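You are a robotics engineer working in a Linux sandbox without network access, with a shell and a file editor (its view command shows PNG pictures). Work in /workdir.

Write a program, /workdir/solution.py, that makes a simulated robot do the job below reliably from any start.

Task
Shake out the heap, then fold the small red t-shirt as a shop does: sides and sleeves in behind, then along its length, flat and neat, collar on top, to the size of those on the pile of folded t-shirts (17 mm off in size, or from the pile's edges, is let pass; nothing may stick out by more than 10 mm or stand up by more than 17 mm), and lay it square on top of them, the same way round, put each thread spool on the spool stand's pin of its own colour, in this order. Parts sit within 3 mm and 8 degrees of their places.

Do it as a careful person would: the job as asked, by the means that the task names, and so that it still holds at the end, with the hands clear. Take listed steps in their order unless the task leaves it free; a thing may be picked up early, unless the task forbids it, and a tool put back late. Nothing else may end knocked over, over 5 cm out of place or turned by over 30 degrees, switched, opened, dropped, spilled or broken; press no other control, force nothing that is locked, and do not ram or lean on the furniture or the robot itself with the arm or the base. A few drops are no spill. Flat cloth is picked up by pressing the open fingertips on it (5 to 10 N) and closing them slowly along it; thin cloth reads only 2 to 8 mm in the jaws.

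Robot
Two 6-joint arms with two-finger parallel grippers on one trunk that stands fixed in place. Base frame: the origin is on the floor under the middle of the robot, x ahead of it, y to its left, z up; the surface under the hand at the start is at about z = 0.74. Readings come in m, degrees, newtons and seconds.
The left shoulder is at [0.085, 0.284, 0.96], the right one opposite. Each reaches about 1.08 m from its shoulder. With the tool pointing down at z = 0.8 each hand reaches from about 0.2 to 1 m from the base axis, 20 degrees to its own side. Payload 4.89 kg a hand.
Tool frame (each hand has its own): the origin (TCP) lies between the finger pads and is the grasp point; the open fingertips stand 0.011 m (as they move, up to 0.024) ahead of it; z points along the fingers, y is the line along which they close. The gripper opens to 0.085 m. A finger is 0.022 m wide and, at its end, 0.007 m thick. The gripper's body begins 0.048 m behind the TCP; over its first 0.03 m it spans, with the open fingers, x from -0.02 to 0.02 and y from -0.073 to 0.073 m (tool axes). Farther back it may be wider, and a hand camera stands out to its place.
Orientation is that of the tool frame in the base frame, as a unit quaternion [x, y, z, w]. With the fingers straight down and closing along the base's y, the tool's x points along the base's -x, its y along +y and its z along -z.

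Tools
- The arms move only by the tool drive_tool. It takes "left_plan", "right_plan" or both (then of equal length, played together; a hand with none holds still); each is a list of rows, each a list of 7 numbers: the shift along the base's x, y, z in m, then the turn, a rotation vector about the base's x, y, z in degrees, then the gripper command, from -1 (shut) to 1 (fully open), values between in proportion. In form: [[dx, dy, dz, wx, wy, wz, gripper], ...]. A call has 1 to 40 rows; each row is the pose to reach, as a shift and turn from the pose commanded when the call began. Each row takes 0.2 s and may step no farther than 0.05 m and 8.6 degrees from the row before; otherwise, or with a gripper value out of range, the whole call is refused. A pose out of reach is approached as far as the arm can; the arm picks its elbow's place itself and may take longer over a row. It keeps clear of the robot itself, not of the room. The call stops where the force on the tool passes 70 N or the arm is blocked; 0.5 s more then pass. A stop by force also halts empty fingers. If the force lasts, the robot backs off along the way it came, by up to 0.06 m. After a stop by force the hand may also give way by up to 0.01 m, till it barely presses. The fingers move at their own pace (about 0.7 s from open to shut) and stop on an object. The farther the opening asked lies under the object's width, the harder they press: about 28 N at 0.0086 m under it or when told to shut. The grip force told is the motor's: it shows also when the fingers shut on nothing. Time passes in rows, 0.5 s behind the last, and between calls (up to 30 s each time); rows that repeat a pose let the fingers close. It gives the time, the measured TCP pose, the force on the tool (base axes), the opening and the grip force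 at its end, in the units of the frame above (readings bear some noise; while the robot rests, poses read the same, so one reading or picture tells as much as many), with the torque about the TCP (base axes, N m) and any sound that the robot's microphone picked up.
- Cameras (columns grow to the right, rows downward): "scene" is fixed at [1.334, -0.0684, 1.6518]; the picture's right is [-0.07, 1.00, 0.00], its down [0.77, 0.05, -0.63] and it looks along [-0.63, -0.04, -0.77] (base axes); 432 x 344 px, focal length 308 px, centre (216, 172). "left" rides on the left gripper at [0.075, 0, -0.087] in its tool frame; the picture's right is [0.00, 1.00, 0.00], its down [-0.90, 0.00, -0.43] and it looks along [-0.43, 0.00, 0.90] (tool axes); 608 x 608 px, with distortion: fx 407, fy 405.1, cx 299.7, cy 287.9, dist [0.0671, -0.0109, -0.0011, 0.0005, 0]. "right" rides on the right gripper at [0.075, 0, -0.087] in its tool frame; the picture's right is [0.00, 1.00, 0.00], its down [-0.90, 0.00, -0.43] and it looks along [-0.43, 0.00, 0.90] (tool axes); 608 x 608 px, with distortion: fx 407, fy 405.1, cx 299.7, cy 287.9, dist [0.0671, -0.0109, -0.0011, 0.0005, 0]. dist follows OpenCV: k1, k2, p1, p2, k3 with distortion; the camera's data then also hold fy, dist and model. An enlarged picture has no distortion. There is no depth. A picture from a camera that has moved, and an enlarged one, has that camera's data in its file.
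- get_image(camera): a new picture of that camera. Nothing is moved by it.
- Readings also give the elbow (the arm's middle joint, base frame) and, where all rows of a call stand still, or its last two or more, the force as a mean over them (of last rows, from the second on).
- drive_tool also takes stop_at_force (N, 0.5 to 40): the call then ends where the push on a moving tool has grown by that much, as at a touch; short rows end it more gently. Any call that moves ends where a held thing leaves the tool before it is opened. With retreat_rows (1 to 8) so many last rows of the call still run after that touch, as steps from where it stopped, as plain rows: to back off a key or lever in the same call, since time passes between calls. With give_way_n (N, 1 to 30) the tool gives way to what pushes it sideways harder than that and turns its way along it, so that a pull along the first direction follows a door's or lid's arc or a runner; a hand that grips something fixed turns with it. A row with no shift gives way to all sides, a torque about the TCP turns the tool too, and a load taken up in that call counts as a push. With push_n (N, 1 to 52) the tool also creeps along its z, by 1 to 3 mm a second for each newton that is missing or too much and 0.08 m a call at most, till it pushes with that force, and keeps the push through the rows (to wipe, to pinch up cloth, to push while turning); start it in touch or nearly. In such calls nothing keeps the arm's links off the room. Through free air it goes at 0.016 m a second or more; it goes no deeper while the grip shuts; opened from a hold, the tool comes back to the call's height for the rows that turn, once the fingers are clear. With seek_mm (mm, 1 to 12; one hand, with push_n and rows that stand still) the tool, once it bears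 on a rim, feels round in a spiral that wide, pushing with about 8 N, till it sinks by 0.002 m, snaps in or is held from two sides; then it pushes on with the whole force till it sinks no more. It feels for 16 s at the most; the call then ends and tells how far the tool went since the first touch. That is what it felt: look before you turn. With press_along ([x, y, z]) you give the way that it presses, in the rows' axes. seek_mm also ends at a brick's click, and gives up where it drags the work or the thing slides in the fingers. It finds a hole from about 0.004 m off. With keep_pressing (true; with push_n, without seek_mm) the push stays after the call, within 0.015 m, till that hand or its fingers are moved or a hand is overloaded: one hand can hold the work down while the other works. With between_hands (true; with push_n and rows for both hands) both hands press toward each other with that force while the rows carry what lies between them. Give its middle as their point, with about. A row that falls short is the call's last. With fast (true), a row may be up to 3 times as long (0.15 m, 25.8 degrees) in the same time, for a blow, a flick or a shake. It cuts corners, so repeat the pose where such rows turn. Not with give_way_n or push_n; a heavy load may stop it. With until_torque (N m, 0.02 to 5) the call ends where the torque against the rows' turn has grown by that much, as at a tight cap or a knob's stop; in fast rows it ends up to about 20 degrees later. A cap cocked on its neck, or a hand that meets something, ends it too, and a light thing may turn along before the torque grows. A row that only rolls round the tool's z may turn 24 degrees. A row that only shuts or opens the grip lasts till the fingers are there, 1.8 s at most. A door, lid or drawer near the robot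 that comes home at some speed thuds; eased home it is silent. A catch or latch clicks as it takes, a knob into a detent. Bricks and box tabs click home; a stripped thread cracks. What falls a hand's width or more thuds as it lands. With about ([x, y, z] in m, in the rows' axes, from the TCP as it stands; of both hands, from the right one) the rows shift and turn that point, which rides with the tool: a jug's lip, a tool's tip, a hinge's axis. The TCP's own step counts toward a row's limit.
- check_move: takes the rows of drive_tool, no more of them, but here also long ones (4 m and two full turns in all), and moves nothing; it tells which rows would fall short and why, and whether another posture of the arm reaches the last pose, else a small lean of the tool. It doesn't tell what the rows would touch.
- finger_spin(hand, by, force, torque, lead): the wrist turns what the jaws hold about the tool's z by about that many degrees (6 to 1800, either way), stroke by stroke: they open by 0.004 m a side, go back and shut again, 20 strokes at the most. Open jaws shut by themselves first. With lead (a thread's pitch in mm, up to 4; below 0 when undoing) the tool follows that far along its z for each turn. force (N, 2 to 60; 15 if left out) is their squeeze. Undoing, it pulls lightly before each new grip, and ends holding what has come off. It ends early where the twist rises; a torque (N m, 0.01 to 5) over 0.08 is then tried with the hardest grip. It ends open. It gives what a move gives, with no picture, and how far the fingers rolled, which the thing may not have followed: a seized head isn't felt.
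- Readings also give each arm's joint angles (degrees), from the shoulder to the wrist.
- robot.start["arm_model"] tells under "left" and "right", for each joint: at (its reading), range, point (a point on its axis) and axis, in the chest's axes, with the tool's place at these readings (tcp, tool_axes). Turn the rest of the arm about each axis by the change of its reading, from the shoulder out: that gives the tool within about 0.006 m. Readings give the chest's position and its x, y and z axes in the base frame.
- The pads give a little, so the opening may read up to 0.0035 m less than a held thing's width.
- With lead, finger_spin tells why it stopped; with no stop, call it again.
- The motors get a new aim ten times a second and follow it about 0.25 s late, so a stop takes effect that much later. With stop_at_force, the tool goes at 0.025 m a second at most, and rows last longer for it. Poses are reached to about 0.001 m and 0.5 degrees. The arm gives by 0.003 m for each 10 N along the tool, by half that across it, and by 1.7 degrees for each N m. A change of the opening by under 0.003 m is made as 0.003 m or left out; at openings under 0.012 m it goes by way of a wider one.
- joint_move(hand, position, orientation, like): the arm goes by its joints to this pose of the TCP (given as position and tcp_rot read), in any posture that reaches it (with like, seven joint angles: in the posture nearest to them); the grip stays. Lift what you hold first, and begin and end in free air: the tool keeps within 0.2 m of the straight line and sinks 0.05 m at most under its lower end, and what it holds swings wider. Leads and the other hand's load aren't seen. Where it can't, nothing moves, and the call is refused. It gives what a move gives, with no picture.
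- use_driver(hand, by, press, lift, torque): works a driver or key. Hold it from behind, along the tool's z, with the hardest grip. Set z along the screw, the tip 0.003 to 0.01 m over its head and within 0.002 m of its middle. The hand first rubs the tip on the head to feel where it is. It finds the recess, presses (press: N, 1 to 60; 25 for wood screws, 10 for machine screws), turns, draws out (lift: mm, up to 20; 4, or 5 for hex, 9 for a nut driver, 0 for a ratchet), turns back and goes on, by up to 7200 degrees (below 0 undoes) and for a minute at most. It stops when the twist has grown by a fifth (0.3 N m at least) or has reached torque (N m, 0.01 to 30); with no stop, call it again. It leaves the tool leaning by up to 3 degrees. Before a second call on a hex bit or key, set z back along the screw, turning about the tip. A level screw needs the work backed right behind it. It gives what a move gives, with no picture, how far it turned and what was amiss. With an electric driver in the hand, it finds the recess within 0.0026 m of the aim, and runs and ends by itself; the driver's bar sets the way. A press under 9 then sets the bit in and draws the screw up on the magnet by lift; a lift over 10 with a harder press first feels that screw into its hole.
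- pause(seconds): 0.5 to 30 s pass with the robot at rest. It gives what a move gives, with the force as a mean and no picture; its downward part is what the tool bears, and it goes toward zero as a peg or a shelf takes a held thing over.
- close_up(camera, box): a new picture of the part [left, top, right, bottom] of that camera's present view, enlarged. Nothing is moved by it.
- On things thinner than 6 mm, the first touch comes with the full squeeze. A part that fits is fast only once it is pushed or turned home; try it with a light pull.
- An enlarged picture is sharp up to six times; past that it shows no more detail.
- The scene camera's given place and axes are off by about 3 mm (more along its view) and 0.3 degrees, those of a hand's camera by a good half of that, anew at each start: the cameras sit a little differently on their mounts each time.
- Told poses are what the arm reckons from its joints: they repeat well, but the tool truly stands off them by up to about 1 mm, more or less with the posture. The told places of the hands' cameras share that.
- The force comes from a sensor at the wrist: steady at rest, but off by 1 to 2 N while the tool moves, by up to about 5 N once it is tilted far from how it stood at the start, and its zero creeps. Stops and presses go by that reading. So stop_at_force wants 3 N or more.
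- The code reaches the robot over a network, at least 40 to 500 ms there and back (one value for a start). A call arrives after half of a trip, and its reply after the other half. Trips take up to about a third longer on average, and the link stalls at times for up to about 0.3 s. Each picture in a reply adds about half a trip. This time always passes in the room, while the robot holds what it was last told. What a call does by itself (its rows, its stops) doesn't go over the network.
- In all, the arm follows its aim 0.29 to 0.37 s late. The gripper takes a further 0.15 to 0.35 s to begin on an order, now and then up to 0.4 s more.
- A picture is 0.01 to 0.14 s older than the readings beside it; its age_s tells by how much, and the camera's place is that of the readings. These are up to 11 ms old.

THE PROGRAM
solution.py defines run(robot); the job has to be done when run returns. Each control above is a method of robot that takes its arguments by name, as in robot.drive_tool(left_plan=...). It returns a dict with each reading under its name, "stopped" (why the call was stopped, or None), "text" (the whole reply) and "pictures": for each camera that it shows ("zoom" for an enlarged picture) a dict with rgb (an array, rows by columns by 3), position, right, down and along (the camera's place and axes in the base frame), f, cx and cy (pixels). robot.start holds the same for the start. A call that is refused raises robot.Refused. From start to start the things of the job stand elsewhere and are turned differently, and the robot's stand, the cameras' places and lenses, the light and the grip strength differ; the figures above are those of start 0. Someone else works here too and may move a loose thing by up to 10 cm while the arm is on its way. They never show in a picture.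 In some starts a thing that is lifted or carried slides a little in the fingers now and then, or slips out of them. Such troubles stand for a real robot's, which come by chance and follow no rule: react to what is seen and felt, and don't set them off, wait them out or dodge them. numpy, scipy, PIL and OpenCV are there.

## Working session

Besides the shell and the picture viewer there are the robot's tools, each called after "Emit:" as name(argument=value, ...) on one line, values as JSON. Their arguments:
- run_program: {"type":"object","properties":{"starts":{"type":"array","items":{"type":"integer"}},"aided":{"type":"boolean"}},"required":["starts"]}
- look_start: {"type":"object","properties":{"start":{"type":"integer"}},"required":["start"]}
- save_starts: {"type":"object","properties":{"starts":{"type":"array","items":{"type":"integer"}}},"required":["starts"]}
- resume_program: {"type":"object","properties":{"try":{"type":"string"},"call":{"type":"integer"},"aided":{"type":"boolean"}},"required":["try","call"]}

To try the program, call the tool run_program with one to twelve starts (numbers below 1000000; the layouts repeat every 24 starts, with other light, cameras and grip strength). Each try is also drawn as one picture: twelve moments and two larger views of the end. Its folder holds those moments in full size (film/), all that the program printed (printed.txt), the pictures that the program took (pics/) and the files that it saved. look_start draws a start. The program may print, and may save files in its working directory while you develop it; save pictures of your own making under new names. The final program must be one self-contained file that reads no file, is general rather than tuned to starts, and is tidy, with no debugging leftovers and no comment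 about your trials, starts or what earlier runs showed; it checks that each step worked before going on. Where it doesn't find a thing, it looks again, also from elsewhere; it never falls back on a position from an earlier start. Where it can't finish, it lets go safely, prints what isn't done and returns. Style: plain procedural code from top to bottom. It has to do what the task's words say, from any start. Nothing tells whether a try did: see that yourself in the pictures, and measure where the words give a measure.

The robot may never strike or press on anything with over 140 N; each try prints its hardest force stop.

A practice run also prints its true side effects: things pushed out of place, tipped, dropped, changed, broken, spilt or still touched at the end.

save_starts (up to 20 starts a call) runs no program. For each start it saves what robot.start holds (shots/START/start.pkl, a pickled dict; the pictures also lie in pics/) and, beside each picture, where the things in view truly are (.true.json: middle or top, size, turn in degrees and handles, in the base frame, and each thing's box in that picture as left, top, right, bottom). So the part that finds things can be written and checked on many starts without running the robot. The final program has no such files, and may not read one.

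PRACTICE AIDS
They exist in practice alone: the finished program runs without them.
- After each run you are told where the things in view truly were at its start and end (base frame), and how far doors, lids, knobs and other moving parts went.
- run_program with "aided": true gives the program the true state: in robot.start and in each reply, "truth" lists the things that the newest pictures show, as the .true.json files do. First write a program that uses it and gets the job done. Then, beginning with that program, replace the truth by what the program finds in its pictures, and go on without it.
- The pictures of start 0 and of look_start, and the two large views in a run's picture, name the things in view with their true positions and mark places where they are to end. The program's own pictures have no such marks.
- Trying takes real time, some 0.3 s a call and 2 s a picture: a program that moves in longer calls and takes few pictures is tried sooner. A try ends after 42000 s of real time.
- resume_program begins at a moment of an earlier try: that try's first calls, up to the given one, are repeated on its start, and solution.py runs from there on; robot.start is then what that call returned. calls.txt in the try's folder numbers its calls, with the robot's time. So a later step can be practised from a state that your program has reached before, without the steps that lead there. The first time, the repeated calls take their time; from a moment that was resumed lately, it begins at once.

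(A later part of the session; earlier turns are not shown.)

```bash
cd /workdir; cat dev/p2.py
```

```text
# ---------------------------------------------------------------- handling cloth

def reaching(hand, xy, z, yaw, width):
    """Tips at xy, z with this yaw or near it, leaning about the closing line as far as the reach takes."""
    for turn in sorted(range(-90, 91, 10), key=abs):
        for lean in sorted(range(-32, 51, 2), key=abs):
            p = tips_at(xy, z, yaw + turn, -lean * along(yaw + turn), width)
            if reachable(hand, p) and reachable(hand, moved(p, dz=0.05)):
                return p
    raise Spoiled("the shirt lies out of the %s hand's reach" % hand)


def in_reach(hand, xy, z, yaw, lean=(0.0, 0.0), width=0.0):
    """Tips at xy, z, swung outward or inward as far as the reach takes."""
    outward = unit(np.asarray(xy) - base[hand][:2])
    for extra in sorted(range(-50, 90), key=abs):
        p = tips_at(xy, z, yaw, np.asarray(lean) + extra * outward, width)
        if reachable(hand, p):
            return p
    return tips_at(xy, z, yaw, lean, width)


def tips(hand):
    return aim[hand][:3] + fingers(aim[hand]) * tip_length(aim[hand][6])


def together(paths, longest=0.048, **options):
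    """Play paths (hand -> equally many poses) so that the hands pass their poses at the same time."""
    tracks = {hand: [] for hand in paths}
    for poses in zip(*paths.values()):
        starts = [tracks[hand][-1] if tracks[hand] else aim[hand] for hand in paths]
        rows = max(len(line(a, b, longest)) for a, b in zip(starts, poses))
        for hand, a, b in zip(paths, starts, poses):
            tracks[hand] += line(a, b, longest, rows)
    return play(tracks, **options)


def expect(condition, complaint):
    if not condition:
        raise Spoiled(complaint)


def has_cloth(hand):
    return 0.001 < reading[hand + "_width"] < 0.02


def pinch(spots, middle, rise=0.08):
    """Press the open fingertips on the cloth (hand -> pose) and shut them. A miss is tried nearer its middle."""
    move({hand: moved(p, dz=rise) for hand, p in spots.items()})
    for _ in range(3):
        play({hand: route(hand, [moved(p, dz=0.03), moved(p, dz=0.012)]) + [moved(p, dz=0.004), p] for hand, p in spots.items()})
        tracks = {}
        for hand, p in spots.items():
            shut = moved(p, width=0.0)
            shut[:3] -= fingers(p) * (tip_length(0.0) - tip_length(p[6]) + 0.001)
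            tracks[hand] = line(aim[hand], shut, rows=2)
        play(tracks)
        log("held", {h: (reading[h + "_width"], reading[h + "_contact_force"][2]) for h in spots})
        spots = {hand: moved(p, *0.005 * unit(middle - p[:2]), -0.0007) for hand, p in spots.items() if not has_cloth(hand)}
        if not spots:
            return
    raise Spoiled("the fingers did not get hold of the shirt")


def carry(paths, longest=0.048, **options):
    """Move the hands that hold the shirt, and see that they still do."""
    together(paths, longest, **options)
    expect(all(has_cloth(hand) for hand in paths), "the shirt slipped out of the fingers")


def let_go(hands):
    together({hand: [aim[hand], moved(aim[hand], width=0.03), moved(aim[hand], dz=0.1, width=0.03)] for hand in hands})


def set_down(room):
    """Lay down in the lane what the hands still hold in the air, and open them."""
    x, y = room["collar"]
    holding = [hand for hand in HANDS if has_cloth(hand) and tips(hand)[2] > TABLE + 0.1]
    empty = [hand for hand in HANDS if hand not in holding]
    low = [hand for hand in empty if tips(hand)[2] < TABLE + 0.2]
    if low:
        let_go(low)
    if empty:
        move({hand: room["rest"][hand] for hand in empty})
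    if holding:
        aside = {hand: y + SIDE[hand] * 0.1 * (len(holding) - 1) for hand in holding}
        together({hand: [in_reach(hand, xy, TABLE + height, aim[hand][3]) for xy, height in
                         ((tips(hand)[:2], 0.5), ((x + 0.3, aside[hand]), 0.4), ((x + 0.05, aside[hand]), 0.02))] for hand in holding})
        let_go(holding)


def wipe_off(way, reach=0.03):
    """Open both hands a little and draw them off along way, over the edge that they held."""
    paths = {}
    for hand in HANDS:
        p, off, z = aim[hand], tips(hand)[:2] + reach * np.asarray(way), tips(hand)[2]
        paths[hand] = [moved(p, width=0.016), in_reach(hand, off, z - 0.002, p[3], p[4:6] * 0.8, 0.016),
                       in_reach(hand, off, z + 0.06, p[3], p[4:6] * 0.6, 0.016)]
    together(paths)


def abreast(y, stations):
    """Paths of both hands side by side, closing along x. A station is x, height, gap and lean."""
    return {hand: [in_reach(hand, (x, y + SIDE[hand] * gap / 2), TABLE + height, -90 * SIDE[hand], (lean, 0))
                   for x, height, gap, lean in stations] for hand in HANDS}


def turning(hand, grip, start, end, height, t, lean):
    """The pose at share t of a fold that carries the cloth from start over to end."""
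    slack = 1 - 0.13 * np.sin(np.pi * t) ** 0.5 * (1 + 0.4 * np.sin(2 * np.pi * t) ** 2)
    xy = (start + end) / 2 + (start - end) / 2 * np.cos(np.pi * t) * slack
    z = TABLE + 0.003 + np.linalg.norm(end - start) / 2 * np.sin(np.pi * t) * slack + height * t
    return in_reach(hand, xy, z, grip[3], grip[4:6] * (1 - t) + lean)


# ---------------------------------------------------------------- shaking the shirt out

def drag_out(room, shirt):
    """Draw the shirt into the lane by one of its tips, so that both hands reach it."""
    tip = inside(shirt, far_tips(shirt)[0])
    yaw = bearing(tip - base["right"][:2])
    pinch({"right": reaching("right", tip, TABLE + 0.002, yaw, 0.035)}, shirt["points"].mean(0), 0.14)
    goal = np.array([min(room["near"] + 0.40, 0.85), room["collar"][1] + 0.10])
    halfway = (tip[0] - 0.02, min(tip[1] + 0.18, goal[1]))
    carry({"right": [moved(aim["right"], dz=0.015), in_reach("right", halfway, TABLE + 0.02, yaw), in_reach("right", goal, TABLE + 0.01, yaw)]})
    let_go(["right"])
    return look_at_shirt(room, goal + [0.04, -0.11], 0.40)


def on_pile(room, points, margin):
    pile = room["stack"]
    offset = points - pile["centre"]
    return (np.abs(offset @ pile["u"]) < pile["length"] / 2 + margin) & (np.abs(offset @ pile["v"]) < pile["width"] / 2 + margin)


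def take_off_pile(room):
    """Lift the shirt off the pile by its collar end, so that it falls open, and lay it in the lane."""
    pile, (x, y) = room["stack"], room["collar"]
    points = look_at_shirt(room, pile["centre"], 0.44, PILE + 0.012)["points"]
    spot = points[np.linalg.norm(points - pile["centre"] - 0.075 * pile["u"], axis=1).argmin()]
    yaw = wrap(bearing(pile["u"]), 180)
    pinch({"right": reaching("right", spot, PILE + V.get("off", 0.008), yaw, 0.03)}, pile["centre"])
    over = min(x + 0.3, 0.8)
    stations = [(spot - 0.08 * pile["u"], 0.2), (pile["centre"], 0.5), ((over, y), 0.5)]
    carry({"right": [in_reach("right", xy, TABLE + height, yaw) for xy, height in stations]})
    peek(count("hang"), (over, y, 1.0), 0.35)
    carry({"right": [in_reach("right", xy, TABLE + height, yaw) for xy, height in (((x + 0.4, y), 0.38), ((x + 0.02, y), 0.015))]})
    let_go(["right"])
    return look_at_shirt(room, (x + 0.18, y))


def take_up(shirt, spots, z, width):
    """Pinch the shirt at two spots (by hand), closing across the line between them. Tells their distance."""
    v = spots["left"] - spots["right"]
    pinch({hand: reaching(hand, spots[hand], z, bearing(-SIDE[hand] * v), width) for hand in HANDS}, shirt["points"].mean(0), 0.14)
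    return np.linalg.norm(v)


def stretch(x, y, height, widest):
    """Draw the hands apart till the cloth between them is taut. Tells their distance."""
    together(abreast(y, [(x, height, widest, 0)]), 0.01, stop_at_force=3.5)
    return tips("left")[1] - tips("right")[1] - 0.012


def shake_out(room, shirt, corners, height):
    """Lift the shirt by two corners, shake it at this height and lay it down with the held edge nearest."""
    x, y = room["collar"]
    spots = {hand: inside(shirt, tip) for hand, tip in zip(HANDS, sorted(corners, key=lambda tip: -tip[1]))}
    keep(count("shake"), shirt, list(spots.values()))
    gap = min(take_up(shirt, spots, TABLE + 0.002, 0.035), 0.44)
    over = min(x + 0.3, 0.8)
    carry({hand: [moved(aim[hand], dz=0.04)] + path for hand, path in abreast(y, [(over, height, gap, 0)]).items()})
    gap = stretch(over, y, height, 0.47)
    log("stretched", gap)
    beats = [(0.04, 0.04), (-0.04, -0.02)] * 2 + [(0.0, 0.0)]
    carry(abreast(y, [(over + dx, height + dz, gap, 0) for dx, dz in beats]), 0.14, fast=True)
    narrow = min(gap, 2 * (room["left"] - y) - 0.07, 2 * (y - room["right"]) - 0.05)
    carry(abreast(y, [(min(x + height, 0.95), height - 0.04, gap, 0), (x + 0.31, 0.285, gap, 0)] +
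                  [(x + 0.26 - 0.23 * t, 0.26 - 0.25 * t, gap if t < 0.6 else narrow, 0) for t in np.linspace(0, 1, 6)]))
    let_go(HANDS)
    return look_at_shirt(room, (x + height / 2, y), height + 0.13)


def lay_flat(room, shirt, corners):
    """Lift the shirt by the corners of its hem (by hand) and draw it down flat, the collar nearest."""
    x, y = room["collar"]
    v = unit(corners["left"] - corners["right"])
    inward = left_of(v) * np.sign(left_of(v) @ (shirt["points"].mean(0) - corners["left"]))
    spots = {hand: corners[hand] - 0.022 * SIDE[hand] * v + 0.01 * inward for hand in HANDS}
    keep(count("hem"), shirt, list(spots.values()))
    log("hem width", np.linalg.norm(corners["left"] - corners["right"]), "area", shirt["area"], "print", shirt["print"])
    gap = min(take_up(shirt, spots, TABLE + 0.001, 0.03) + 0.003, 0.3)
    carry(abreast(y, [(x + 0.2, 0.2, gap, 0), (x + 0.05, 0.43, gap, 0)]))
    start, height = (room["near"] - 0.06, 0.27) if room["near"] > 0.37 else (0.24, 0.385)  # past the table's edge if it can
    carry(abreast(y, [(start, 0.43, gap, 0), (start, height, gap, 0)]))
    end = x + 0.407
    carry(abreast(y, [(start + (end - start) * min(1, 1.1 * t - 0.1 * t ** 4), 0.012 + (height - 0.012) * (1 - t) * (1 + 0.35 * t), gap, -30 * t)
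                      for t in np.linspace(0, 1, 7)[1:]]), 0.14, fast=True)
    wipe_off((1, 0))
    return look_at_shirt(room, (x + 0.18, y))


def sleeve_spans(shape):
    return [SIDE[hand] * (shape["cuff"][hand] - shape["collar"]) @ shape["v"] for hand in HANDS]


def collar_shows(shirt, shape):
    """Whether both tips of the collar lie out, side by side in the shirt's middle."""
    edge = (shirt["edge"] - shape["collar"]) @ np.array([shape["u"], shape["v"]]).T
    left, right = (edge[(edge[:, 0] + (np.abs(side * edge[:, 1] - 0.067) > 0.052)).argmin()] for side in (1, -1))
    return abs(left[0] - right[0]) < 0.012 and abs(left[1] - right[1] - 0.102) < 0.013 and abs(left[1] + right[1]) < 0.04


def lies_flat(shirt):
    """Whether the shirt lies spread out on its face, the collar nearest."""
    if shirt["area"] < 0.128 or shirt["print"] is not None:
        return False
    shape = measure(shirt)
    log("flat?", np.round([shirt["area"], shape["length"], shape["width"], bearing(shape["u"]), bearing(shape["across"]) - 90, *sleeve_spans(shape)], 3))
    return (abs(shape["length"] - 0.44) < 0.025 and abs(shape["width"] - 0.323) < 0.016 and shape["u"][0] > 0.97
            and abs(shape["across"] @ shape["u"]) < 0.15 and min(sleeve_spans(shape)) > 0.17 and collar_shows(shirt, shape))


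def ends_of(shirt, way):
    """The corners of the edge that lies this way, the left one first."""
    return [corner(shirt, way + side * left_of(way)) for side in (1, -1)]


def find_hem(shirt, slack):
    """The way to the hem, if the outline has a square end as wide as the shirt's body; else None."""
    hem = None
    for degrees in range(0, 360, 15):
        left, right = ends_of(shirt, along(degrees))
        way, edge = left_of(unit(right - left)), shirt["edge"] - (left + right) / 2
        edge = edge[edge @ way > -0.13]
        misfit = np.percentile(np.abs(np.maximum(edge @ way, np.abs(edge @ left_of(way)) - 0.16)), 90)
        if misfit < slack and shirt["area"] > 0.08 and (shirt["print"] is None or shirt["print"] @ way > 0.7):
            hem, slack = way, misfit
    return hem


def loose_corners(shirt, turn):
    """Two corners to shake the shirt by: by turns those that hung lowest, or the lowest and one that was held."""
    lowest = corner(shirt, [1, 0])
    pairs = [[corner(shirt, [1, 0.7]), corner(shirt, [1, -0.7])], [lowest, corner(shirt, [-0.5, 1])], [lowest, corner(shirt, [-0.5, -1])]]
    pair = pairs[turn % 3]
    if np.linalg.norm(pair[0] - pair[1]) < 0.19:
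        pair[1] = shirt["edge"][np.linalg.norm(shirt["edge"] - pair[0], axis=1).argmax()]
    return pair


def open_up(room, shirt, done):
    """One step from however the shirt lies towards lying flat. Tells how it then lies, and what was done."""
    if on_pile(room, shirt["points"], -0.02).mean() > 0.2:
        return take_off_pile(room), "hung"
    last, face_up = done[-1], shirt["print"] is not None
    clear = dict(shirt, edge=shirt["edge"][~on_pile(room, shirt["edge"], 0.025)])
    if last == "heaped" or (last != "dragged" and shirt["points"][:, 1].mean() < room["right"] + 0.05):
        return drag_out(room, clear), "dragged"
    hem = find_hem(shirt, 0.019 if done[-3:] != ["hung"] * 3 else 0.023)
    if hem is not None and last != "laid" and (-hem[0] if face_up else hem[0]) > -0.35:
        return lay_flat(room, shirt, dict(zip(HANDS, ends_of(clear, hem)[::-1 if face_up else 1]))), "laid"
    if last == "laid" and not face_up:  # by the sleeves, so that the hem falls free
        corners = [corner(clear, [-0.35, side]) for side in (1, -1)]
    elif hem is not None:  # by one side, to turn it round
        corners = ends_of(clear, left_of(hem))
    else:
        corners = far_tips(clear) if last == "dragged" else loose_corners(clear, len(done))
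    return shake_out(room, shirt, corners, 0.35 if last == "dragged" else 0.45), "hung"


def free_sleeves(room, shirt):
    """Lift the shoulders till the sleeves hang free, and lay them down again."""
    shape = measure(shirt)
    u, v, edge = shape["u"], shape["v"], shirt["edge"] - shape["collar"]
    spots = {}
    for hand in HANDS:
        shoulder = edge[np.abs(edge @ v - 0.151 * SIDE[hand]) < 0.004]
        spots[hand] = shape["collar"] + shoulder[(shoulder @ u).argmin()] + 0.009 * u
    grips = {hand: reaching(hand, spots[hand], TABLE + 0.001, bearing(u) - 90 * SIDE[hand], 0.03) for hand in HANDS}
    pinch(grips, shirt["points"].mean(0), 0.1)
    taut = np.clip(room["near"] + 0.002 - shape["collar"][0], -0.008, 0.002)  # the collar stays on the table
    up = [(0.04, 0.06, 0), (0.12, 0.15, 0), (0.21, 0.2, 0), (0.19, 0.17, 0)]
    down = [(0.15, 0.135, 0), (0.11, 0.095, 4), (0.07, 0.06, 18), (0.03, 0.03, 32), (taut, 0.012, 36)]
    carry({hand: [in_reach(hand, spots[hand] + ahead * u + 0.003 * SIDE[hand] * v, TABLE + height, grips[hand][3], lean * u)
                  for ahead, height, lean in up + down] for hand in HANDS})
    wipe_off(-u)
    return look_at_shirt(room, shape["collar"] + 0.18 * u)


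def sleeves_out(room, shirt):
    """Whether both sleeves lie at their full length, as far as the pile lets them."""
    shape = measure(shirt)
    return all(span > 0.222 or on_pile(room, shape["cuff"][hand], 0.025) for hand, span in zip(HANDS, sleeve_spans(shape)))


def spread(room, shirt):
    """Shake the shirt out till it lies flat on its face, with its sleeves out."""
    done = ["heaped" if shirt["area"] < 0.07 else "laid" if shirt["area"] < 0.128 else "hung"]
    for _ in range(V.get("steps", 40)):
        try:
            shirt, step = (free_sleeves(room, shirt), "freed") if lies_flat(shirt) else open_up(room, shirt, done)
        except Spoiled:
            log("SPOILED in spread", __import__("sys").exc_info()[1])
            set_down(room)
            shirt, step = look_at_shirt(room, room["collar"] + [0.2, 0]), "heaped"
        done.append(step)
        keep(count(step), shirt)
        if step == "freed" and lies_flat(shirt) and (sleeves_out(room, shirt) or done[-3:] == ["freed"] * 3):
            log("STEPS", done)
            return shirt
    log("STEPS", done)
    raise Stuck("the shirt could not be spread out")


# ---------------------------------------------------------------- folding

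def fold_side(room, shirt, own, width):
    """Fold one side in, the own hand at the hem and the other at the sleeve."""
    side, other = SIDE[own], HANDS[own == "left"]
    shape = measure(shirt)
    u, v, across = shape["u"], shape["v"], shape["across"]
    log("shape", own, np.round([shape["length"], shape["width"], bearing(u), bearing(across) - 90, shirt["area"]], 4), "collar", np.round(shape["collar"] - room["collar"], 3), "cuff", {h: np.round([(c - shape["collar"]) @ u, (c - shape["collar"]) @ v], 3).tolist() for h, c in shape["cuff"].items()})
    crease = shape["collar"] + (width / 2 + 0.005) * v
    if own == "right":
        crease, u = straight(np.array([side_point(shirt, shape, 1, a) for a in np.linspace(0.05, shape["length"] - 0.05, 30)]))
        u = u * np.sign(u[0])
        v = left_of(u)
        crease = crease - (width + 0.014) * v
    across = along(bearing(v) + np.clip(bearing(across) - bearing(v), -7, 7))
    starts = {other: shape["cuff"][own] + 0.005 * u - side * 0.014 * v, own: shape["hem"][own] - 0.018 * u - side * 0.008 * v}
    ends = {hand: p - 2 * ((p - crease) @ v) / (across @ v) * across for hand, p in starts.items()}
    ends[own] = ends[own] - 0.004 * u - side * (0.014 if own == "left" else 0.076) * v  # deep flaps at the hem stay shut
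    ends[other] = ends[other] - 0.008 * u
    keep("7spots%d" % side, shirt, [*starts.values(), *ends.values()])
    grips = {hand: reaching(hand, p, TABLE + 0.001, bearing(u), 0.028) for hand, p in starts.items()}
    height = {other: 0.013 if own == "left" else 0.02, own: 0.013}
    at = lambda hand, t, lean: turning(hand, grips[hand], starts[hand], ends[hand], height[hand], t, lean)
    shares = np.linspace(0, 1, 10)[1:]
    for roll in range(38, -1, -2):  # the hand turns over with the cloth, as far as its reach and its camera let it
        paths = {own: [at(own, t, side * roll * t * v) for t in shares]}
        if paths[own][-1][4] < 44 and reachable(own, paths[own][-1]):
            break
    tilts = [side * (32 + 6 * t) * v + 0.8 * max(p[4] - 5, 0) * u for t, p in zip(shares, paths[own])]  # room for the other wrist
    paths[other] = [at(other, max(t, 0.2), tilt) for t, tilt in zip(shares, tilts)]
    log("tilt", roll, np.round(tilts[0]), np.round(tilts[-1]), [np.round(p[4:6]).tolist() for p in paths[own][::4]])
    middle = shirt["points"].mean(0)
    move({other: moved(grips[other], dz=0.08), own: pose(starts[own] + side * 0.16 * v - 0.08 * u, 1.0)})
    pinch({other: grips[other]}, middle)
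    raised = in_reach(other, starts[other] - side * 0.05 * v, TABLE + 0.05, grips[other][3], tilts[0])
    carry({other: [at(other, 0.05, 0.15 * tilts[0]), raised]})
    pinch({own: grips[own]}, middle, 0.06)
    paths[other][0] = (raised + paths[other][1]) / 2
    carry(paths)
    wipe_off(-side * v)
    move({hand: in_reach(hand, tips(hand)[:2] + (hand == own) * side * 0.2 * v, 0.92, aim[hand][3]) for hand in HANDS})
    return look_at_shirt(room, crease + (shape["collar"] + 0.18 * u - crease) @ u * u - side * (0.16 if own == "left" else 0.09) * v)


def draw_left(room, shirt):
    """Draw the shirt to the left by its folded edge: it comes square, and its right sleeve pulls out."""
    shape = measure(shirt)
    u, v = shape["u"], shape["v"]
    spots = {"left": side_point(shirt, shape, 1, 0.34) - 0.008 * v, "right": side_point(shirt, shape, 1, 0.08) - 0.008 * v}
    now, hem = (spots["left"][1] + spots["right"][1]) / 2, shape["hem"]["right"][0] - base["right"][0]
    farthest = base["right"][1] + 0.08 + np.sqrt(max(1.02 ** 2 - hem ** 2, 0))  # the right hand has yet to fold the hem
    y = np.clip(min(room["left"] - 0.05, farthest), now + 0.02, now + 0.12)
    log("shift", y - spots["left"][1], y - spots["right"][1])
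    keep("8one", shirt, list(spots.values()))
    grips = {hand: reaching(hand, p, TABLE + 0.002, bearing(u), 0.03) for hand, p in spots.items()}
    pinch(grips, shirt["points"].mean(0))
    carry({hand: [moved(aim[hand], dz=0.01), in_reach(hand, (spots[hand][0], y), TABLE + 0.012, grips[hand][3] - bearing(u), (0, -12))]
           for hand in HANDS})
    wipe_off((0, 1), 0.02)
    return look_at_shirt(room, (shape["collar"][0] + 0.18, y - 0.15))


def fold_length(room, strip):
    """Fold the hem up to the shoulders."""
    shape = measure(strip)
    shoulders, hem = (sum(side_point(strip, shape, side, a) for side in (1, -1)) for a in (0.06, shape["length"] - 0.03))
    u, collar = unit(hem - shoulders), shape["collar"]
    v = left_of(u)
    log("strip", np.round([shape["length"], shape["width"], bearing(u), bearing(shape["across"]) - 90, strip["area"]], 4))
    inset = min(0.024, ((shape["hem"]["left"] - shape["hem"]["right"]) @ v - 0.102) / 2)
    starts = {hand: shape["hem"][hand] - SIDE[hand] * inset * v - 0.015 * u for hand in HANDS}
    span = max((p - collar) @ u for p in starts.values()) - 0.048
    ends = {hand: p - span * u for hand, p in starts.items()}
    keep("Astrip", strip, [*starts.values(), *ends.values()])
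    grips = {}
    for hand in HANDS:
        grips[hand] = reaching(hand, starts[hand], TABLE + 0.0015, bearing(u) - 90 * SIDE[hand], 0.042)
        if np.hypot(*grips[hand][4:6]) < 12:  # the wrists lean apart
            grips[hand] = tips_at(starts[hand], TABLE + 0.0005, grips[hand][3], -SIDE[hand] * 12 * v, 0.042)
    pinch(grips, strip["points"].mean(0))
    carry({hand: [turning(hand, grips[hand], starts[hand], ends[hand], 0.026, t, t * (35 * u - SIDE[hand] * 14 * v))
                  for t in np.linspace(0, 1, 12)[1:]] for hand in HANDS})
    wipe_off(-u)
    return look_at_shirt(room, collar + 0.12 * u, 0.42, TABLE + 0.012)


def expect_strip(shirt, width, slack):
    """See that the shirt lies at its full length, this wide in the body."""
    shape = measure(shirt)
    log("strip?", np.round([shape["length"], shape["width"], width, shirt["area"]], 4))
    expect(abs(shape["length"] - 0.445) < 0.025 and abs(shape["width"] - width) < slack, "a side of the shirt is folded badly")


def fold_up(room, shirt):
    """Fold the spread shirt to the pile's size. It then lies on its face, the collar nearest."""
    pile = room["stack"]
    half_folded = (measure(shirt)["width"] + pile["width"] - 0.018) / 2
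    shirt = fold_side(room, shirt, "left", pile["width"])
    expect_strip(shirt, half_folded, 0.025)
    shirt = draw_left(room, shirt)
    expect_strip(shirt, half_folded, 0.025)
    shirt = fold_side(room, shirt, "right", pile["width"])
    expect_strip(shirt, pile["width"] - 0.018, 0.018)
    packet = fold_length(room, shirt)
    keep(count("packet"), packet)
    box = block(packet["edge"], np.array([-1.0, 0.0]))
    log("packet", np.round([box["length"], box["width"], wrap(bearing(box["u"]) - 180), packet["area"]], 4))
    expect(abs(box["length"] - pile["length"]) < 0.03 and abs(box["width"] - pile["width"]) < 0.03, "the fold has not the pile's size")
    return packet


# ---------------------------------------------------------------- laying it on the pile

def take_by_fold(packet):
    """Pinch the middle of the far, folded end. Tells the poses that lift the shirt till it hangs."""
    box = block(packet["edge"], np.array([-1.0, 0.0]))
    u, v = box["u"], box["v"]
    a, b = (packet["points"] - box["centre"]) @ u, (packet["points"] - box["centre"]) @ v
    spot = box["centre"] + (np.percentile(a, 0.5) + 0.015) * u + b.mean() * v
    yaw = wrap(bearing(u), 180) - 90
    grip = in_reach("right", spot, TABLE + 0.006, yaw, 22 * u, 0.055)
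    grip[2] += 0.0275 * np.sin(np.radians(abs(grip[4:6] @ u))) - 0.003 - 0.011 * np.sin(np.radians(np.hypot(*grip[4:6])))
    pinch({"right": grip}, box["centre"])
    return [in_reach("right", spot + 0.05 * u, TABLE + 0.12, yaw, 15 * u), in_reach("right", spot + 0.12 * u, PILE + 0.26, yaw)]


def lay_down(pile, lift):
    """Carry the shirt over the pile and lower it, its collar first, drawing it along the pile."""
    u = pile["u"]
    way = [(0.27, 0.26, 0)] * 3 + [(0.27, 0.215, 6), (0.22, 0.195, 12), (0.17, 0.16, 18), (0.125, 0.12, 23), (0.08, 0.075, 29),
                                   (0.04, 0.04, 35), (0.015, 0.022, 35), (0, 0.016, 35)]
    path = [in_reach("right", pile["centre"] + (ahead - 0.091) * u - 0.002 * pile["v"], PILE + height, wrap(bearing(u), 180) - 90, lean * u)
            for ahead, height, lean in way]
    carry({"right": lift + path[:3]})
    peek(count("hanging"), (*tips("right")[:2], 0.92), 0.2)
    carry({"right": path[3:]})
    p = aim["right"]
    together({"right": [moved(p, width=0.03), moved(p, *-0.035 * u, 0.006, 0.03), moved(p, *-0.05 * u, 0.08, 0.03)]})


def look_at_stack(room):
    """The shirt on the pile: its box, the areas of its creases and its print, and its outline about the pile's middle."""
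    pile = room["stack"]
    shirt = look_at_shirt(room, pile["centre"], 0.44, PILE + 0.014)
    ahead = (shirt["xy"] - pile["centre"]) @ pile["u"]
    red, hull = red_mask(shirt), np.zeros(shirt["mask"].shape, np.uint8)
    cv2.fillConvexPoly(hull, cv2.convexHull(cv2.findNonZero(shirt["mask"].astype(np.uint8))), 1)
    shade = cv2.morphologyEx(np.log(tints(shirt["rgb"])[2]), cv2.MORPH_BLACKHAT, disc(5))
    chest = (cv2.erode((red & shirt["mask"]).astype(np.uint8), disc(6)) > 0) & (np.abs(ahead) < 0.048)
    stack = block(shirt["edge"], pile["u"])
    stack.update(edge=outline(hull, shirt) - pile["centre"], creases=area(chest & (shade > 0.15), shirt),
                 print=area((cv2.erode(hull, disc(10)) > 0) & ~red & (ahead < 0), shirt))
    report(room, shirt, stack)
    return stack


def edges_of(pile):
    """The pile's four edges: the outward way and the distance from its middle."""
    return [(sign * pile[way], pile[size] / 2) for way, size in (("u", "length"), ("v", "width")) for sign in (1, -1)]


def expect_stacked(pile, stack, slack):
    """See that the shirt lies on the pile face up, smooth, of its size and square, with so much more slack than is asked."""
    expect(stack["print"] > 0.003 and stack["creases"] < 0.00007 + 0.01 * slack, "the shirt does not lie smoothly on the pile")
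    swell = np.array([0.006, 0.004, 0.003, 0.003])  # the raised rim seems to lie farther out, the collar's tips most
    misfit = [stack["length"] - pile["length"] - swell[:2].sum(), stack["width"] - pile["width"] - swell[2:].sum()]
    expect(np.abs(misfit).max() < 0.016 + slack, "the shirt has not the pile's size")
    overhangs = [(stack["edge"] @ way).max() - reach for way, reach in edges_of(pile)] - swell
    expect(-0.016 - slack < overhangs.min() and overhangs.max() < 0.009 + slack, "the shirt does not lie square on the pile")


def pat(box):
    """Press the shirt on the pile flat with the open fingertips."""
    spots = [(0.07, 0), (0.035, 0), (0, 0), (-0.04, 0), (-0.092, 0), (-0.092, 0.035), (-0.092, -0.035), (0.035, -0.033), (0.035, 0.033)]
    path = []
    for ahead, aside in spots:
        down = in_reach("right", box["centre"] + ahead * box["u"] + aside * box["v"], PILE + 0.009, wrap(bearing(box["u"]), 180), width=OPEN)
        path += [moved(down, dz=0.07)] * 2 + [down] * 2 + [moved(down, dz=0.07)] * 2
    together({"right": path})


def nudge(pile, stack):
    """Push in the edge that overhangs the pile most, with the sides of the fingertips. Tells whether one did."""
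    overhangs = []
    for way, reach in edges_of(pile):
        for ahead in (-0.045, 0.02) if reach < pile["length"] / 2 else (0.0,):
            out = stack["edge"][stack["edge"] @ pile["u"] * ahead >= 0] @ way
            overhangs.append((out.max() - reach, -out.min() - reach, pile["centre"] + ahead * pile["u"] + reach * way, way))
    over, opposite, spot, way = max(overhangs, key=lambda o: o[0] if o[0] - o[1] > 0.008 else -1)
    if over < 0.007 or over - opposite <= 0.008:
        return False
    log("PUSH", np.round([over, opposite], 4), round(bearing(way) - bearing(pile["u"])))
    at = lambda out, z: in_reach("right", spot + (out + 0.011) * way, PILE + z, wrap(bearing(way), 180), width=OPEN)
    clear, home = over + 0.012, min(0.0, (over + opposite) / 2) - 0.005
    together({"right": [at(clear, 0.07), at(clear, 0.07), at(clear, -0.01)]})
    together({"right": [at(0.004, -0.008), at(home, -0.001), at(home, -0.001), at(clear, 0.0), at(clear, 0.03)]}, 0.008)
    return True


def stack_up(room, packet):
    """Lay the folded shirt on the pile, face up, pat it flat and push it square."""
    look_at_pile(room)
    pile = room["stack"]
    lay_down(pile, take_by_fold(look_at_shirt(room, packet["points"].mean(0), 0.42, TABLE + 0.012)))
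    stack = look_at_stack(room)
    expect(stack["print"] > 0.002, "the shirt did not come to lie on the pile")
    pat(stack)
    stack = look_at_stack(room)
    expect_stacked(pile, stack, 0.018)
    for _ in range(4):
        if not nudge(pile, stack):
            break
        stack = look_at_stack(room)
    peek(count("end"), (*pile["centre"], 0.79), 0.2)
    expect_stacked(pile, stack, 0.0)


def do_shirt(room):
    """Shake the shirt out, fold it and stack it. If it doesn't come out well, begin again."""
    shirt = look_at_shirt(room, room["heap"], 0.40)
    for _ in range(V.get("attempts", 6)):
        try:
            return stack_up(room, fold_up(room, spread(room, shirt)))
        except Spoiled as why:
            log("SPOILED", why)
            complaint = str(why)
            set_down(room)
            shirt = look_at_shirt(room, room["collar"] + [0.2, 0])
    raise Stuck(complaint)
```

```bash
cd /workdir; cat dev/p0.py dev/p1.py dev/p5.py
```

```text
"""Shake out, fold and stack the red t-shirt, then put the thread spools on their pins."""
import cv2
import numpy as np
from scipy.optimize import linear_sum_assignment
from scipy.spatial.transform import Rotation

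HANDS = ("left", "right")
SIDE = {"left": 1, "right": -1}
TABLE = 0.74
PILE = 0.782  # height of the top of the folded shirts
OPEN = 0.085
CAMERA = np.array([0.075, 0.0, -0.087])  # place of a hand's camera in the tool frame

robot = None
aim = {}  # hand -> commanded pose: x, y, z, yaw, lean along x, lean along y, opening
base = {}  # hand -> foot of the arm
camera_shift = {}  # hand -> measured correction of its camera's place, in the tool frame
reading = {}  # the newest reply


class Stuck(Exception):
    """A step could not be done."""


class Spoiled(Stuck):
    """The shirt did not come to lie as it should."""


# ---------------------------------------------------------------- poses and reach

def unit(v):
    v = np.asarray(v, float)
    return v / max(np.linalg.norm(v), 1e-9)


def along(degrees):
    return np.array([np.cos(np.radians(degrees)), np.sin(np.radians(degrees))])


def bearing(v):
    return float(np.degrees(np.arctan2(v[1], v[0])))


def wrap(degrees, period=360):
    return (degrees + period / 2) % period - period / 2


def pose(xy, z, yaw=0.0, lean=(0.0, 0.0), width=OPEN):
    """Fingers down, turned by yaw, their tips swung by lean (degrees towards x and y)."""
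    return np.array([xy[0], xy[1], z, yaw, lean[0], lean[1], width], float)


def moved(p, dx=0.0, dy=0.0, dz=0.0, width=None):
    p = p + np.array([dx, dy, dz, 0, 0, 0, 0])
    if width is not None:
        p[6] = width
    return p


def rotation(p):
    lean = Rotation.from_rotvec([p[5], -p[4], 0], degrees=True)
    return lean * Rotation.from_euler("z", p[3], degrees=True) * Rotation.from_quat([0, 1, 0, 0])


def fingers(p):
    return rotation(p).apply([0, 0, 1])


def tip_length(width):
    """How far the fingertips stand ahead of the TCP at this opening."""
    return 0.024 - 0.05715 + np.sqrt(0.05715 ** 2 - (width / 2 - 0.0055) ** 2)


def tips_at(xy, z, yaw=0.0, lean=(0.0, 0.0), width=0.0):
    """The pose with the lowest edge of the fingertips at height z over xy."""
    p = pose(xy, z + 0.011 * np.sin(np.radians(np.hypot(*lean))), yaw, lean, width)
    p[:3] -= fingers(p) * tip_length(width)
    return p


def measured(hand):
    """The pose that the hand reports, with its yaw counted on from the commanded one."""
    turn = Rotation.from_quat(reading[hand + "_tcp_rot"])
    z = turn.apply([0, 0, 1])
    lean = unit(z[:2]) * np.degrees(np.arccos(np.clip(-z[2], -1, 1)))
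    place = reading[hand + "_position"]
    p = pose(place, place[2], 0, lean, reading[hand + "_width"])
    upright = Rotation.from_rotvec([-lean[1], lean[0], 0], degrees=True) * turn
    before = aim[hand][3] if hand in aim else 0.0
    p[3] = before + wrap(bearing(-upright.apply([1, 0, 0])) - before)
    return p


def reachable(hand, p):
    """Whether the arm (elbow up, 0.425 and 0.392 m long) takes this pose with some room to spare."""
    z = fingers(p)
    wrist = p[:3] - 0.242 * z - base[hand]
    radius = np.hypot(*wrist[:2])
    if radius < 0.22:
        return False
    heading = bearing(wrist) + SIDE[hand] * np.degrees(np.arcsin(0.134 / radius))
    across = np.append(along(heading + 90), 0)
    forearm_end = wrist - 0.1 * unit(np.cross(z, across)) + SIDE[hand] * 0.134 * across
    return 0.175 < np.linalg.norm(forearm_end) < 0.8 and abs(p[3] - heading) < 168


# ---------------------------------------------------------------- moving

def note(reply):
    reading.clear()
    reading.update(reply)
    return reply


def force(hand):
    return np.array(reading[hand + "_contact_force"], float)


def line(start, end, step=0.045, rows=1):
    """Rows from one pose to another; step is in metres a row."""
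    turn = abs(end[3] - start[3]) + np.linalg.norm(end[4:6] - start[4:6])
    rows = max(rows, int(np.ceil(np.linalg.norm(end[:3] - start[:3]) / step)), int(np.ceil(turn / 8.2)))
    return [start + (end - start) * k / rows for k in range(1, rows + 1)]


def route(hand, poses, step=0.045):
    rows = []
    for p in poses:
        rows += line(rows[-1] if rows else aim[hand], p, step)
    return rows


def play(tracks, **options):
    """Play rows (hand -> list of poses) together. Tells whether they ran to their end."""
    count = max(len(rows) for rows in tracks.values())
    for first in range(0, count, 40):
        plans = {}
        for hand, rows in tracks.items():
            rows = (list(rows) + [rows[-1]] * count)[first:min(first + 40, count)]
            back = rotation(aim[hand]).inv()
            plans[hand + "_plan"] = [
                [float(v) for v in (*(p[:3] - aim[hand][:3]), *(rotation(p) * back).as_rotvec(degrees=True),
                                    np.clip(2 * p[6] / OPEN - 1, -1, 1))] for p in rows]
            aim[hand] = rows[-1].copy()
        note(robot.drive_tool(**plans, **options))
        whole = not reading["stopped"]
        for hand in tracks:
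            now = measured(hand)
            now[:3] -= 0.00045 * force(hand) * (np.linalg.norm(force(hand)) > 3)
            off = np.linalg.norm(now[:3] - aim[hand][:3])
            askew = np.degrees((rotation(now) * rotation(aim[hand]).inv()).magnitude())
            if off > 0.012 or askew > 4:
                whole = False
            if not whole or "push_n" in options or (off > 0.002 and np.linalg.norm(force(hand)) < 3):
                aim[hand][:3] = now[:3]
            if askew > 1 and not whole:
                aim[hand][3:6] = now[3:6]
        if not whole:
            return False
    return True


def move(goals, step=0.045, rows=1, **options):
    """Move the hands (hand -> pose) in straight lines, arriving together."""
    rows = max(len(line(aim[hand], p, step, rows)) for hand, p in goals.items())
    return play({hand: line(aim[hand], p, step, rows) for hand, p in goals.items()}, **options)


# ---------------------------------------------------------------- seeing

def project(pic, points):
    """Pixels at which a picture shows these points."""
    d = np.asarray(points, float) - pic["position"]
    depth = np.maximum(d @ pic["along"], 1e-3)
    x, y = np.clip(d @ pic["right"] / depth, -1.5, 1.5), np.clip(d @ pic["down"] / depth, -1.5, 1.5)
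    if pic.get("dist") is not None:
        k1, k2, p1, p2, k3 = pic["dist"]
        r2 = x * x + y * y
        k = 1 + r2 * (k1 + r2 * (k2 + r2 * k3))
        x, y = x * k + 2 * p1 * x * y + p2 * (r2 + 2 * x * x), y * k + p1 * (r2 + 2 * y * y) + 2 * p2 * x * y
    return np.stack([pic["cx"] + pic["f"] * x, pic["cy"] + pic.get("fy", pic["f"]) * y], -1)


def top_view(pic, centre, half, z=TABLE, res=0.001, hand=True):
    """The picture laid on the level plane at z. Rows run along x, columns along y."""
    origin = np.asarray(centre[:2], float) - half
    steps = [np.arange(int(2 * h / res)) * res for h in np.broadcast_to(half, 2)]
    xy = np.stack(np.meshgrid(*steps, indexing="ij"), -1) + origin
    uv = project(pic, np.dstack([xy, np.full(xy.shape[:2], z)])).astype(np.float32)
    rows, columns = pic["rgb"].shape[:2]
    seen = (uv[..., 0] > 1) & (uv[..., 0] < columns - 2) & (uv[..., 1] > 1) & (uv[..., 1] < rows - 2)
    if hand:  # the open fingers hide the lower corners
        x, y = (uv[..., 0] - pic["cx"]) / pic["f"], (uv[..., 1] - pic["cy"]) / pic["f"]
        seen &= (y < 0.14) | ((np.abs(x) < 0.325 + 0.42 * np.maximum(y - 0.27, 0)) & (y < 0.68))
    rgb = cv2.remap(pic["rgb"], uv[..., 0], uv[..., 1], cv2.INTER_LINEAR)
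    return {"rgb": rgb, "seen": seen, "xy": xy, "origin": origin, "res": res, "pic": pic}


def tints(rgb):
    """Redness, yellowness and brightness, the first two free of shading."""
    c = cv2.GaussianBlur(rgb.astype(np.float32), (0, 0), 0.8) + 6
    return np.log(c[..., 0] / c[..., 1]), np.log(c[..., 1] / c[..., 2]), c.max(-1)


def table_mask(view):
    red, yellow, bright = tints(view["rgb"])
    return (red > -0.3) & (red < 0.16) & (yellow > 0.02) & (yellow < 0.4) & (bright > 55) & view["seen"]


def red_mask(view):
    red, yellow, bright = tints(view["rgb"])
    return (red > 0.28) & (yellow < 0.2 + 0.3 * red) & (bright > 45) & view["seen"]


def yellow_mask(view):
    red, yellow, bright = tints(view["rgb"])
    return (yellow > 0.48) & (red > -0.04) & (red < 0.1 + 0.4 * yellow) & (bright > 60) & view["seen"]


def disc(radius):
    return cv2.getStructuringElement(cv2.MORPH_ELLIPSE, (2 * int(radius) + 1,) * 2)


def largest(mask, view, neck=0.004):
    """The largest patch of a mask with its holes filled; bridges thinner than twice neck are cut."""
    mask = cv2.morphologyEx(mask.astype(np.uint8), cv2.MORPH_OPEN, disc(neck / view["res"]))
    contours = cv2.findContours(mask, cv2.RETR_EXTERNAL, cv2.CHAIN_APPROX_NONE)[0]
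    patch = np.zeros_like(mask)
    if contours:
        cv2.drawContours(patch, [max(contours, key=cv2.contourArea)], 0, 1, -1)
    return patch > 0


def outline(mask, view):
    contour = max(cv2.findContours(mask.astype(np.uint8), cv2.RETR_EXTERNAL, cv2.CHAIN_APPROX_NONE)[0], key=len)
    return contour[:, 0, ::-1] * view["res"] + view["origin"]


def area(mask, view):
    return mask.sum() * view["res"] ** 2


def picture(camera):
    pic = dict(robot.get_image(camera=camera)["pictures"][camera])
    if camera in camera_shift:
        pic["position"] = pic["position"] + rotation(aim[camera]).apply(camera_shift[camera])
    return pic


def viewing(hand, xy, height, yaw=0.0):
    """A pose whose camera sees xy from that height, as nearly from above as the arm can."""
    outward = unit(np.asarray(xy[:2]) - base[hand][:2])
    for slant in sorted(range(-40, 60, 2), key=abs):
        p = pose(xy, TABLE + height, yaw, slant * outward - 12.5 * along(yaw))
        p[:2] -= outward * height * np.tan(np.radians(slant))
        p[:3] -= rotation(p).apply(CAMERA)
        if reachable(hand, p):
            return p
    raise Stuck("a place on the table is out of the cameras' reach")


def look(hand, xy, height, yaw=0.0):
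    move({hand: viewing(hand, xy, height, yaw)})
    return picture(hand)


def calibrate(hand, xy, height, locate):
    """Correct a camera's place: seen from two opposite turns of the wrist, its error changes sign."""
    pics = [look(hand, xy, height, SIDE[hand] * yaw) for yaw in (90, -90)]
    places = [locate(pic) for pic in pics]
    if places[0] is not None and places[1] is not None and np.linalg.norm(places[0] - places[1]) < 0.02:
        shift = rotation(aim[hand]).inv().apply([*(places[0] - places[1]) / 2, 0])
        camera_shift[hand] = camera_shift.get(hand, 0) + shift
    return pics


# ---------------------------------------------------------------- the table and what is on it

def find_table():
    """Outline of the table top, and rough places of the heap and the pile, from the scene camera."""
    view = top_view(picture("scene"), (0.75, 0.0), np.array([0.65, 1.1]), TABLE, 0.004, hand=False)
    top = largest(table_mask(view), view, 0.012)
    if area(top, view) < 0.2:
        return None
    rows, columns = (np.flatnonzero(top.sum(axis) > share * top.sum(axis).max()) for axis, share in ((1, 0.3), (0, 0.25)))
    low, high = view["xy"][rows[0], columns[0]], view["xy"][rows[-1], columns[-1]]
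    on_table = np.all((view["xy"] > low) & (view["xy"] < high), -1)
    heap = largest(red_mask(view) & on_table, view, 0.016)
    pile = largest(yellow_mask(view) & on_table, view, 0.03)
    if area(heap, view) < 0.004 or area(pile, view) < 0.015:
        return None
    eye = view["pic"]["position"]
    lowered = lambda xy, height: xy + (eye[:2] - xy) * height / (eye[2] - TABLE)
    return {"low": low, "high": high, "heap": lowered(view["xy"][heap].mean(0), 0.04),
            "pile": lowered(view["xy"][pile].mean(0), 0.04)}


def straight(points):
    """Middle and direction of the line that most of the points lie on."""
    vx, vy, x, y = cv2.fitLine(points.astype(np.float32), cv2.DIST_L1, 0, 1e-4, 1e-4).ravel()
    return np.array([x, y], float), np.array([vx, vy], float)


def left_of(u):
    return np.array([-u[1], u[0]])


def block(edge, u):
    """The box round the outline of a folded shirt whose long sides run roughly along u."""
    for _ in range(3):
        a, b = edge @ u, edge @ left_of(u)
        flank = np.abs(a - (a.max() + a.min()) / 2) < 0.33 * np.ptp(a)
        ways = [straight(edge[flank & (side * (b - b[flank].mean()) > 0)])[1] for side in (1, -1)]
        u = unit(sum(way * np.sign(way @ u) for way in ways))
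    axes = np.array([u, left_of(u)])
    low, high = (edge @ axes.T).min(0), (edge @ axes.T).max(0)
    return {"centre": (low + high) / 2 @ axes, "u": u, "v": left_of(u), "length": high[0] - low[0], "width": high[1] - low[1]}


def see_pile(pic, centre):
    """The box round the pile's top shirt, with u pointing to its collar, or None."""
    view = top_view(pic, centre, 0.24, PILE - 0.007)
    mask = largest(yellow_mask(view), view, 0.006)
    if area(mask, view) < 0.02:
        return None
    edge = outline(mask, view)
    _, size, turn = cv2.minAreaRect(edge.astype(np.float32))
    pile = block(edge, along(turn + 90 * (size[1] > size[0])))
    pile["whole"] = area(mask, view) > 0.89 * pile["length"] * pile["width"]
    middle = edge[np.abs((edge - pile["centre"]) @ pile["v"]) < 0.01]
    if ((middle.max(0) + middle.min(0)) / 2 - pile["centre"]) @ pile["u"] > 0:  # the neck's notch shortens its end
        pile["u"], pile["v"] = -pile["u"], -pile["v"]
    return pile


def see_lane(pic, centre):
    """The table's near edge (x) and the free lane between the things to the right and left (y), or None."""
    view = top_view(pic, centre, np.array([0.3, 0.45]), TABLE, 0.002)
    ground = largest(table_mask(view), view, 0.004)
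    if area(ground, view) < 0.08:
        return None
    x, y = view["xy"][..., 0], view["xy"][..., 1]
    near = np.median([x[column, 0].min() for column in ground.T if column.sum() > 100]) - 0.008
    things = ~table_mask(view) & view["seen"] & (x > near + 0.025) & (x < near + 0.42)
    things = y[cv2.morphologyEx(things.astype(np.uint8), cv2.MORPH_OPEN, disc(2)) > 0]
    bounds = np.sort([centre[1] - 0.35, centre[1] + 0.35, *things[np.abs(things - centre[1]) < 0.35]])
    widest = np.diff(bounds).argmax()
    return near, bounds[widest], bounds[widest + 1] - 0.008


def survey():
    """Find the table, the heap, the pile and the free lane beside it, where the shirt is to be folded."""
    room = find_table()
    if room is None:
        move({hand: pose((0.4, 0.5 * SIDE[hand]), 1.15) for hand in HANDS})
        room = find_table()
    if room is None:
        raise Stuck("the table with the heap and the pile is not to be seen")
    centre = np.array([room["low"][0] + 0.16, room["pile"][1] + 0.37])
    room["rest"] = {"left": pose((0.45, max(centre[1] + 0.42, 0.25)), 1.05), "right": pose((0.45, min(room["pile"][1], -0.35)), 1.1)}
    move({"left": room["rest"]["left"]})
    lane = see_lane(look("right", centre, 0.56), centre) or see_lane(look("right", centre + [0.05, 0], 0.5), centre)
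    if lane is None or lane[2] - lane[1] < 0.36:
        raise Stuck("there is no free place on the table to fold the shirt")
    room["near"], room["right"], room["left"] = lane
    room["collar"] = np.array([max(room["near"] + (0.037 if room["near"] < 0.5 else 0.027), 0.345), min((lane[1] + lane[2]) / 2, lane[2] - 0.25)])
    calibrate("right", room["pile"], 0.46, lambda pic: (see_pile(pic, room["pile"]) or {}).get("centre"))
    look_at_pile(room)
    return room


def look_at_pile(room):
    for height in (0.44, 0.52, 0.56):
        pile = see_pile(look("right", room["pile"], height), room["pile"])
        if pile:
            settled = np.linalg.norm(pile["centre"] - room["pile"]) < 0.04
            room["pile"], room["stack"] = pile["centre"], pile
            if settled and (pile["whole"] or height > 0.55):
                return
    raise Stuck("the pile of folded shirts is not to be seen")


def see_shirt(pic, centre, room, z):
    """The red shirt's patch and outline on the level plane at z, or None."""
    view = top_view(pic, centre, 0.36, z)
    x, y = view["xy"][..., 0], view["xy"][..., 1]
    on_table = (x > room["near"] - 0.002) & (x < room["near"] + 0.69) & (y > room["low"][1] - 0.02)
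    red = red_mask(view)
    mask = largest(red & on_table, view, 0.002)
    if area(mask, view) < 0.008:
        return None
    view.update(mask=mask, edge=outline(mask, view), points=view["xy"][mask], area=area(mask, view))
    view["whole"] = not (cv2.dilate(mask.astype(np.uint8), disc(4)).astype(bool) & ~view["seen"]).any()
    view["print"] = see_print(view, largest(mask & ~red, view, 0.002))
    return view


def see_print(view, patch):
    """The way from the print to the hem (its yellow band lies nearest to that), or None if it doesn't show."""
    band = patch & yellow_mask(view)
    if area(patch, view) < 0.003 or area(band, view) < 0.001:
        return None
    points = view["xy"][patch]
    across = np.linalg.eigh(np.cov(points.T))[1][:, 0]
    return across * np.sign(across @ (view["xy"][band].mean(0) - points.mean(0)))


def look_at_shirt(room, centre, height=0.56, z=TABLE + 0.003):
    """The shirt from above; where it isn't seen whole, from a better place."""
    shirt, centre = None, np.asarray(centre, float)
    for elsewhere in (room["collar"] + [0.25, 0], room["heap"], room["pile"], centre):
        move({"left": room["rest"]["left"], "right": viewing("right", centre, height)})
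        seen = see_shirt(picture("right"), centre, room, z)
        if seen and (seen["whole"] or shirt):
            return seen
        shirt = seen or shirt
        centre = (seen["edge"].min(0) + seen["edge"].max(0)) / 2 - [0.03, 0] if seen else elsewhere
        height = 0.56
    if shirt is None:
        raise Stuck("the red shirt is not to be seen")
    return shirt


def corner(shirt, way):
    return shirt["edge"][(shirt["edge"] @ way).argmax()]


def far_tips(shirt):
    """Two tips that lie far apart, the left one first. Of rivals for the other, the one farther ahead is taken."""
    hull = cv2.convexHull(shirt["edge"].astype(np.float32))[:, 0].astype(float)
    gaps = np.linalg.norm(hull[:, None] - hull[None], axis=-1)
    left = max(np.unravel_index(gaps.argmax(), gaps.shape), key=lambda k: hull[k, 1])
    return [hull[left], hull[(gaps[left] + 0.5 * hull[:, 0]).argmax()]]


def inside(shirt, tip, depth=0.014):
    """The point to grip a tip by."""
    near = shirt["points"][np.linalg.norm(shirt["points"] - tip, axis=1) < 0.04]
    return tip + depth * unit(near.mean(0) - tip)


def measure(shirt):
    """Axes (u towards the hem, v to the left) and landmarks of a shirt that lies with its collar nearest."""
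    edge, u = shirt["edge"], np.array([1.0, 0.0])
    for _ in range(3):
        a, b = edge @ u, edge @ left_of(u)
        body = (a > a.max() - 0.45 * np.ptp(a)) & (a < a.max() - 0.12 * np.ptp(a))
        sides = {hand: straight(edge[body & (SIDE[hand] * (b - b[body].mean()) > 0)]) for hand in HANDS}
        u = unit(sum(way * np.sign(way @ u) for _, way in sides.values()))
    v, a = left_of(u), edge @ u
    middle = (sides["left"][0] + sides["right"][0]) / 2
    upper = edge[a < a.min() + 0.5 * np.ptp(a)]
    hem = {hand: edge[(edge @ (u + SIDE[hand] * v)).argmax()] for hand in HANDS}
    end = edge[(a > a.max() - 0.05) & (edge @ v < hem["left"] @ v - 0.02) & (edge @ v > hem["right"] @ v + 0.02)]
    across = straight(end)[1] if len(end) > 40 else v
    return {"u": u, "v": v, "across": across * np.sign(across @ v), "collar": middle + u * (a.min() - middle @ u),
            "length": np.ptp(a), "width": (sides["left"][0] - sides["right"][0]) @ v, "hem": hem,
            "cuff": {hand: upper[(upper @ (SIDE[hand] * v - 0.2 * u)).argmax()] for hand in HANDS}}


def side_point(shirt, shape, side, distance):
    """The point of the left (1) or right (-1) edge at this distance from the collar."""
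    edge = shirt["edge"][np.abs((shirt["edge"] - shape["collar"]) @ shape["u"] - distance) < 0.004]
    return edge[(side * edge @ shape["v"]).argmax()]


# ---------------------------------------------------------------- the job

def run(the_robot):
    global robot
    robot = the_robot
    robot = Spy(robot)
    for memory in (aim, base, camera_shift):
        memory.clear()
    note(robot.start)
    for hand in HANDS:
        aim[hand] = measured(hand)
        base[hand] = np.array(reading["chest position"]) + [0.06, 0.42 * SIDE[hand], 0]
    to_do, room = ["the red shirt folded on the pile", "the spools on their pins"], None
    try:
        room = survey()
        log("room", room)
        do_shirt(room)
        to_do.pop(0)
        move(room["rest"])
        put_spools(room)
        print("Done.")
    except (Stuck, robot.Refused) as why:
        print("Not done: %s (%s)." % (", ".join(to_do), why))
        if room:
            set_down(room)
```

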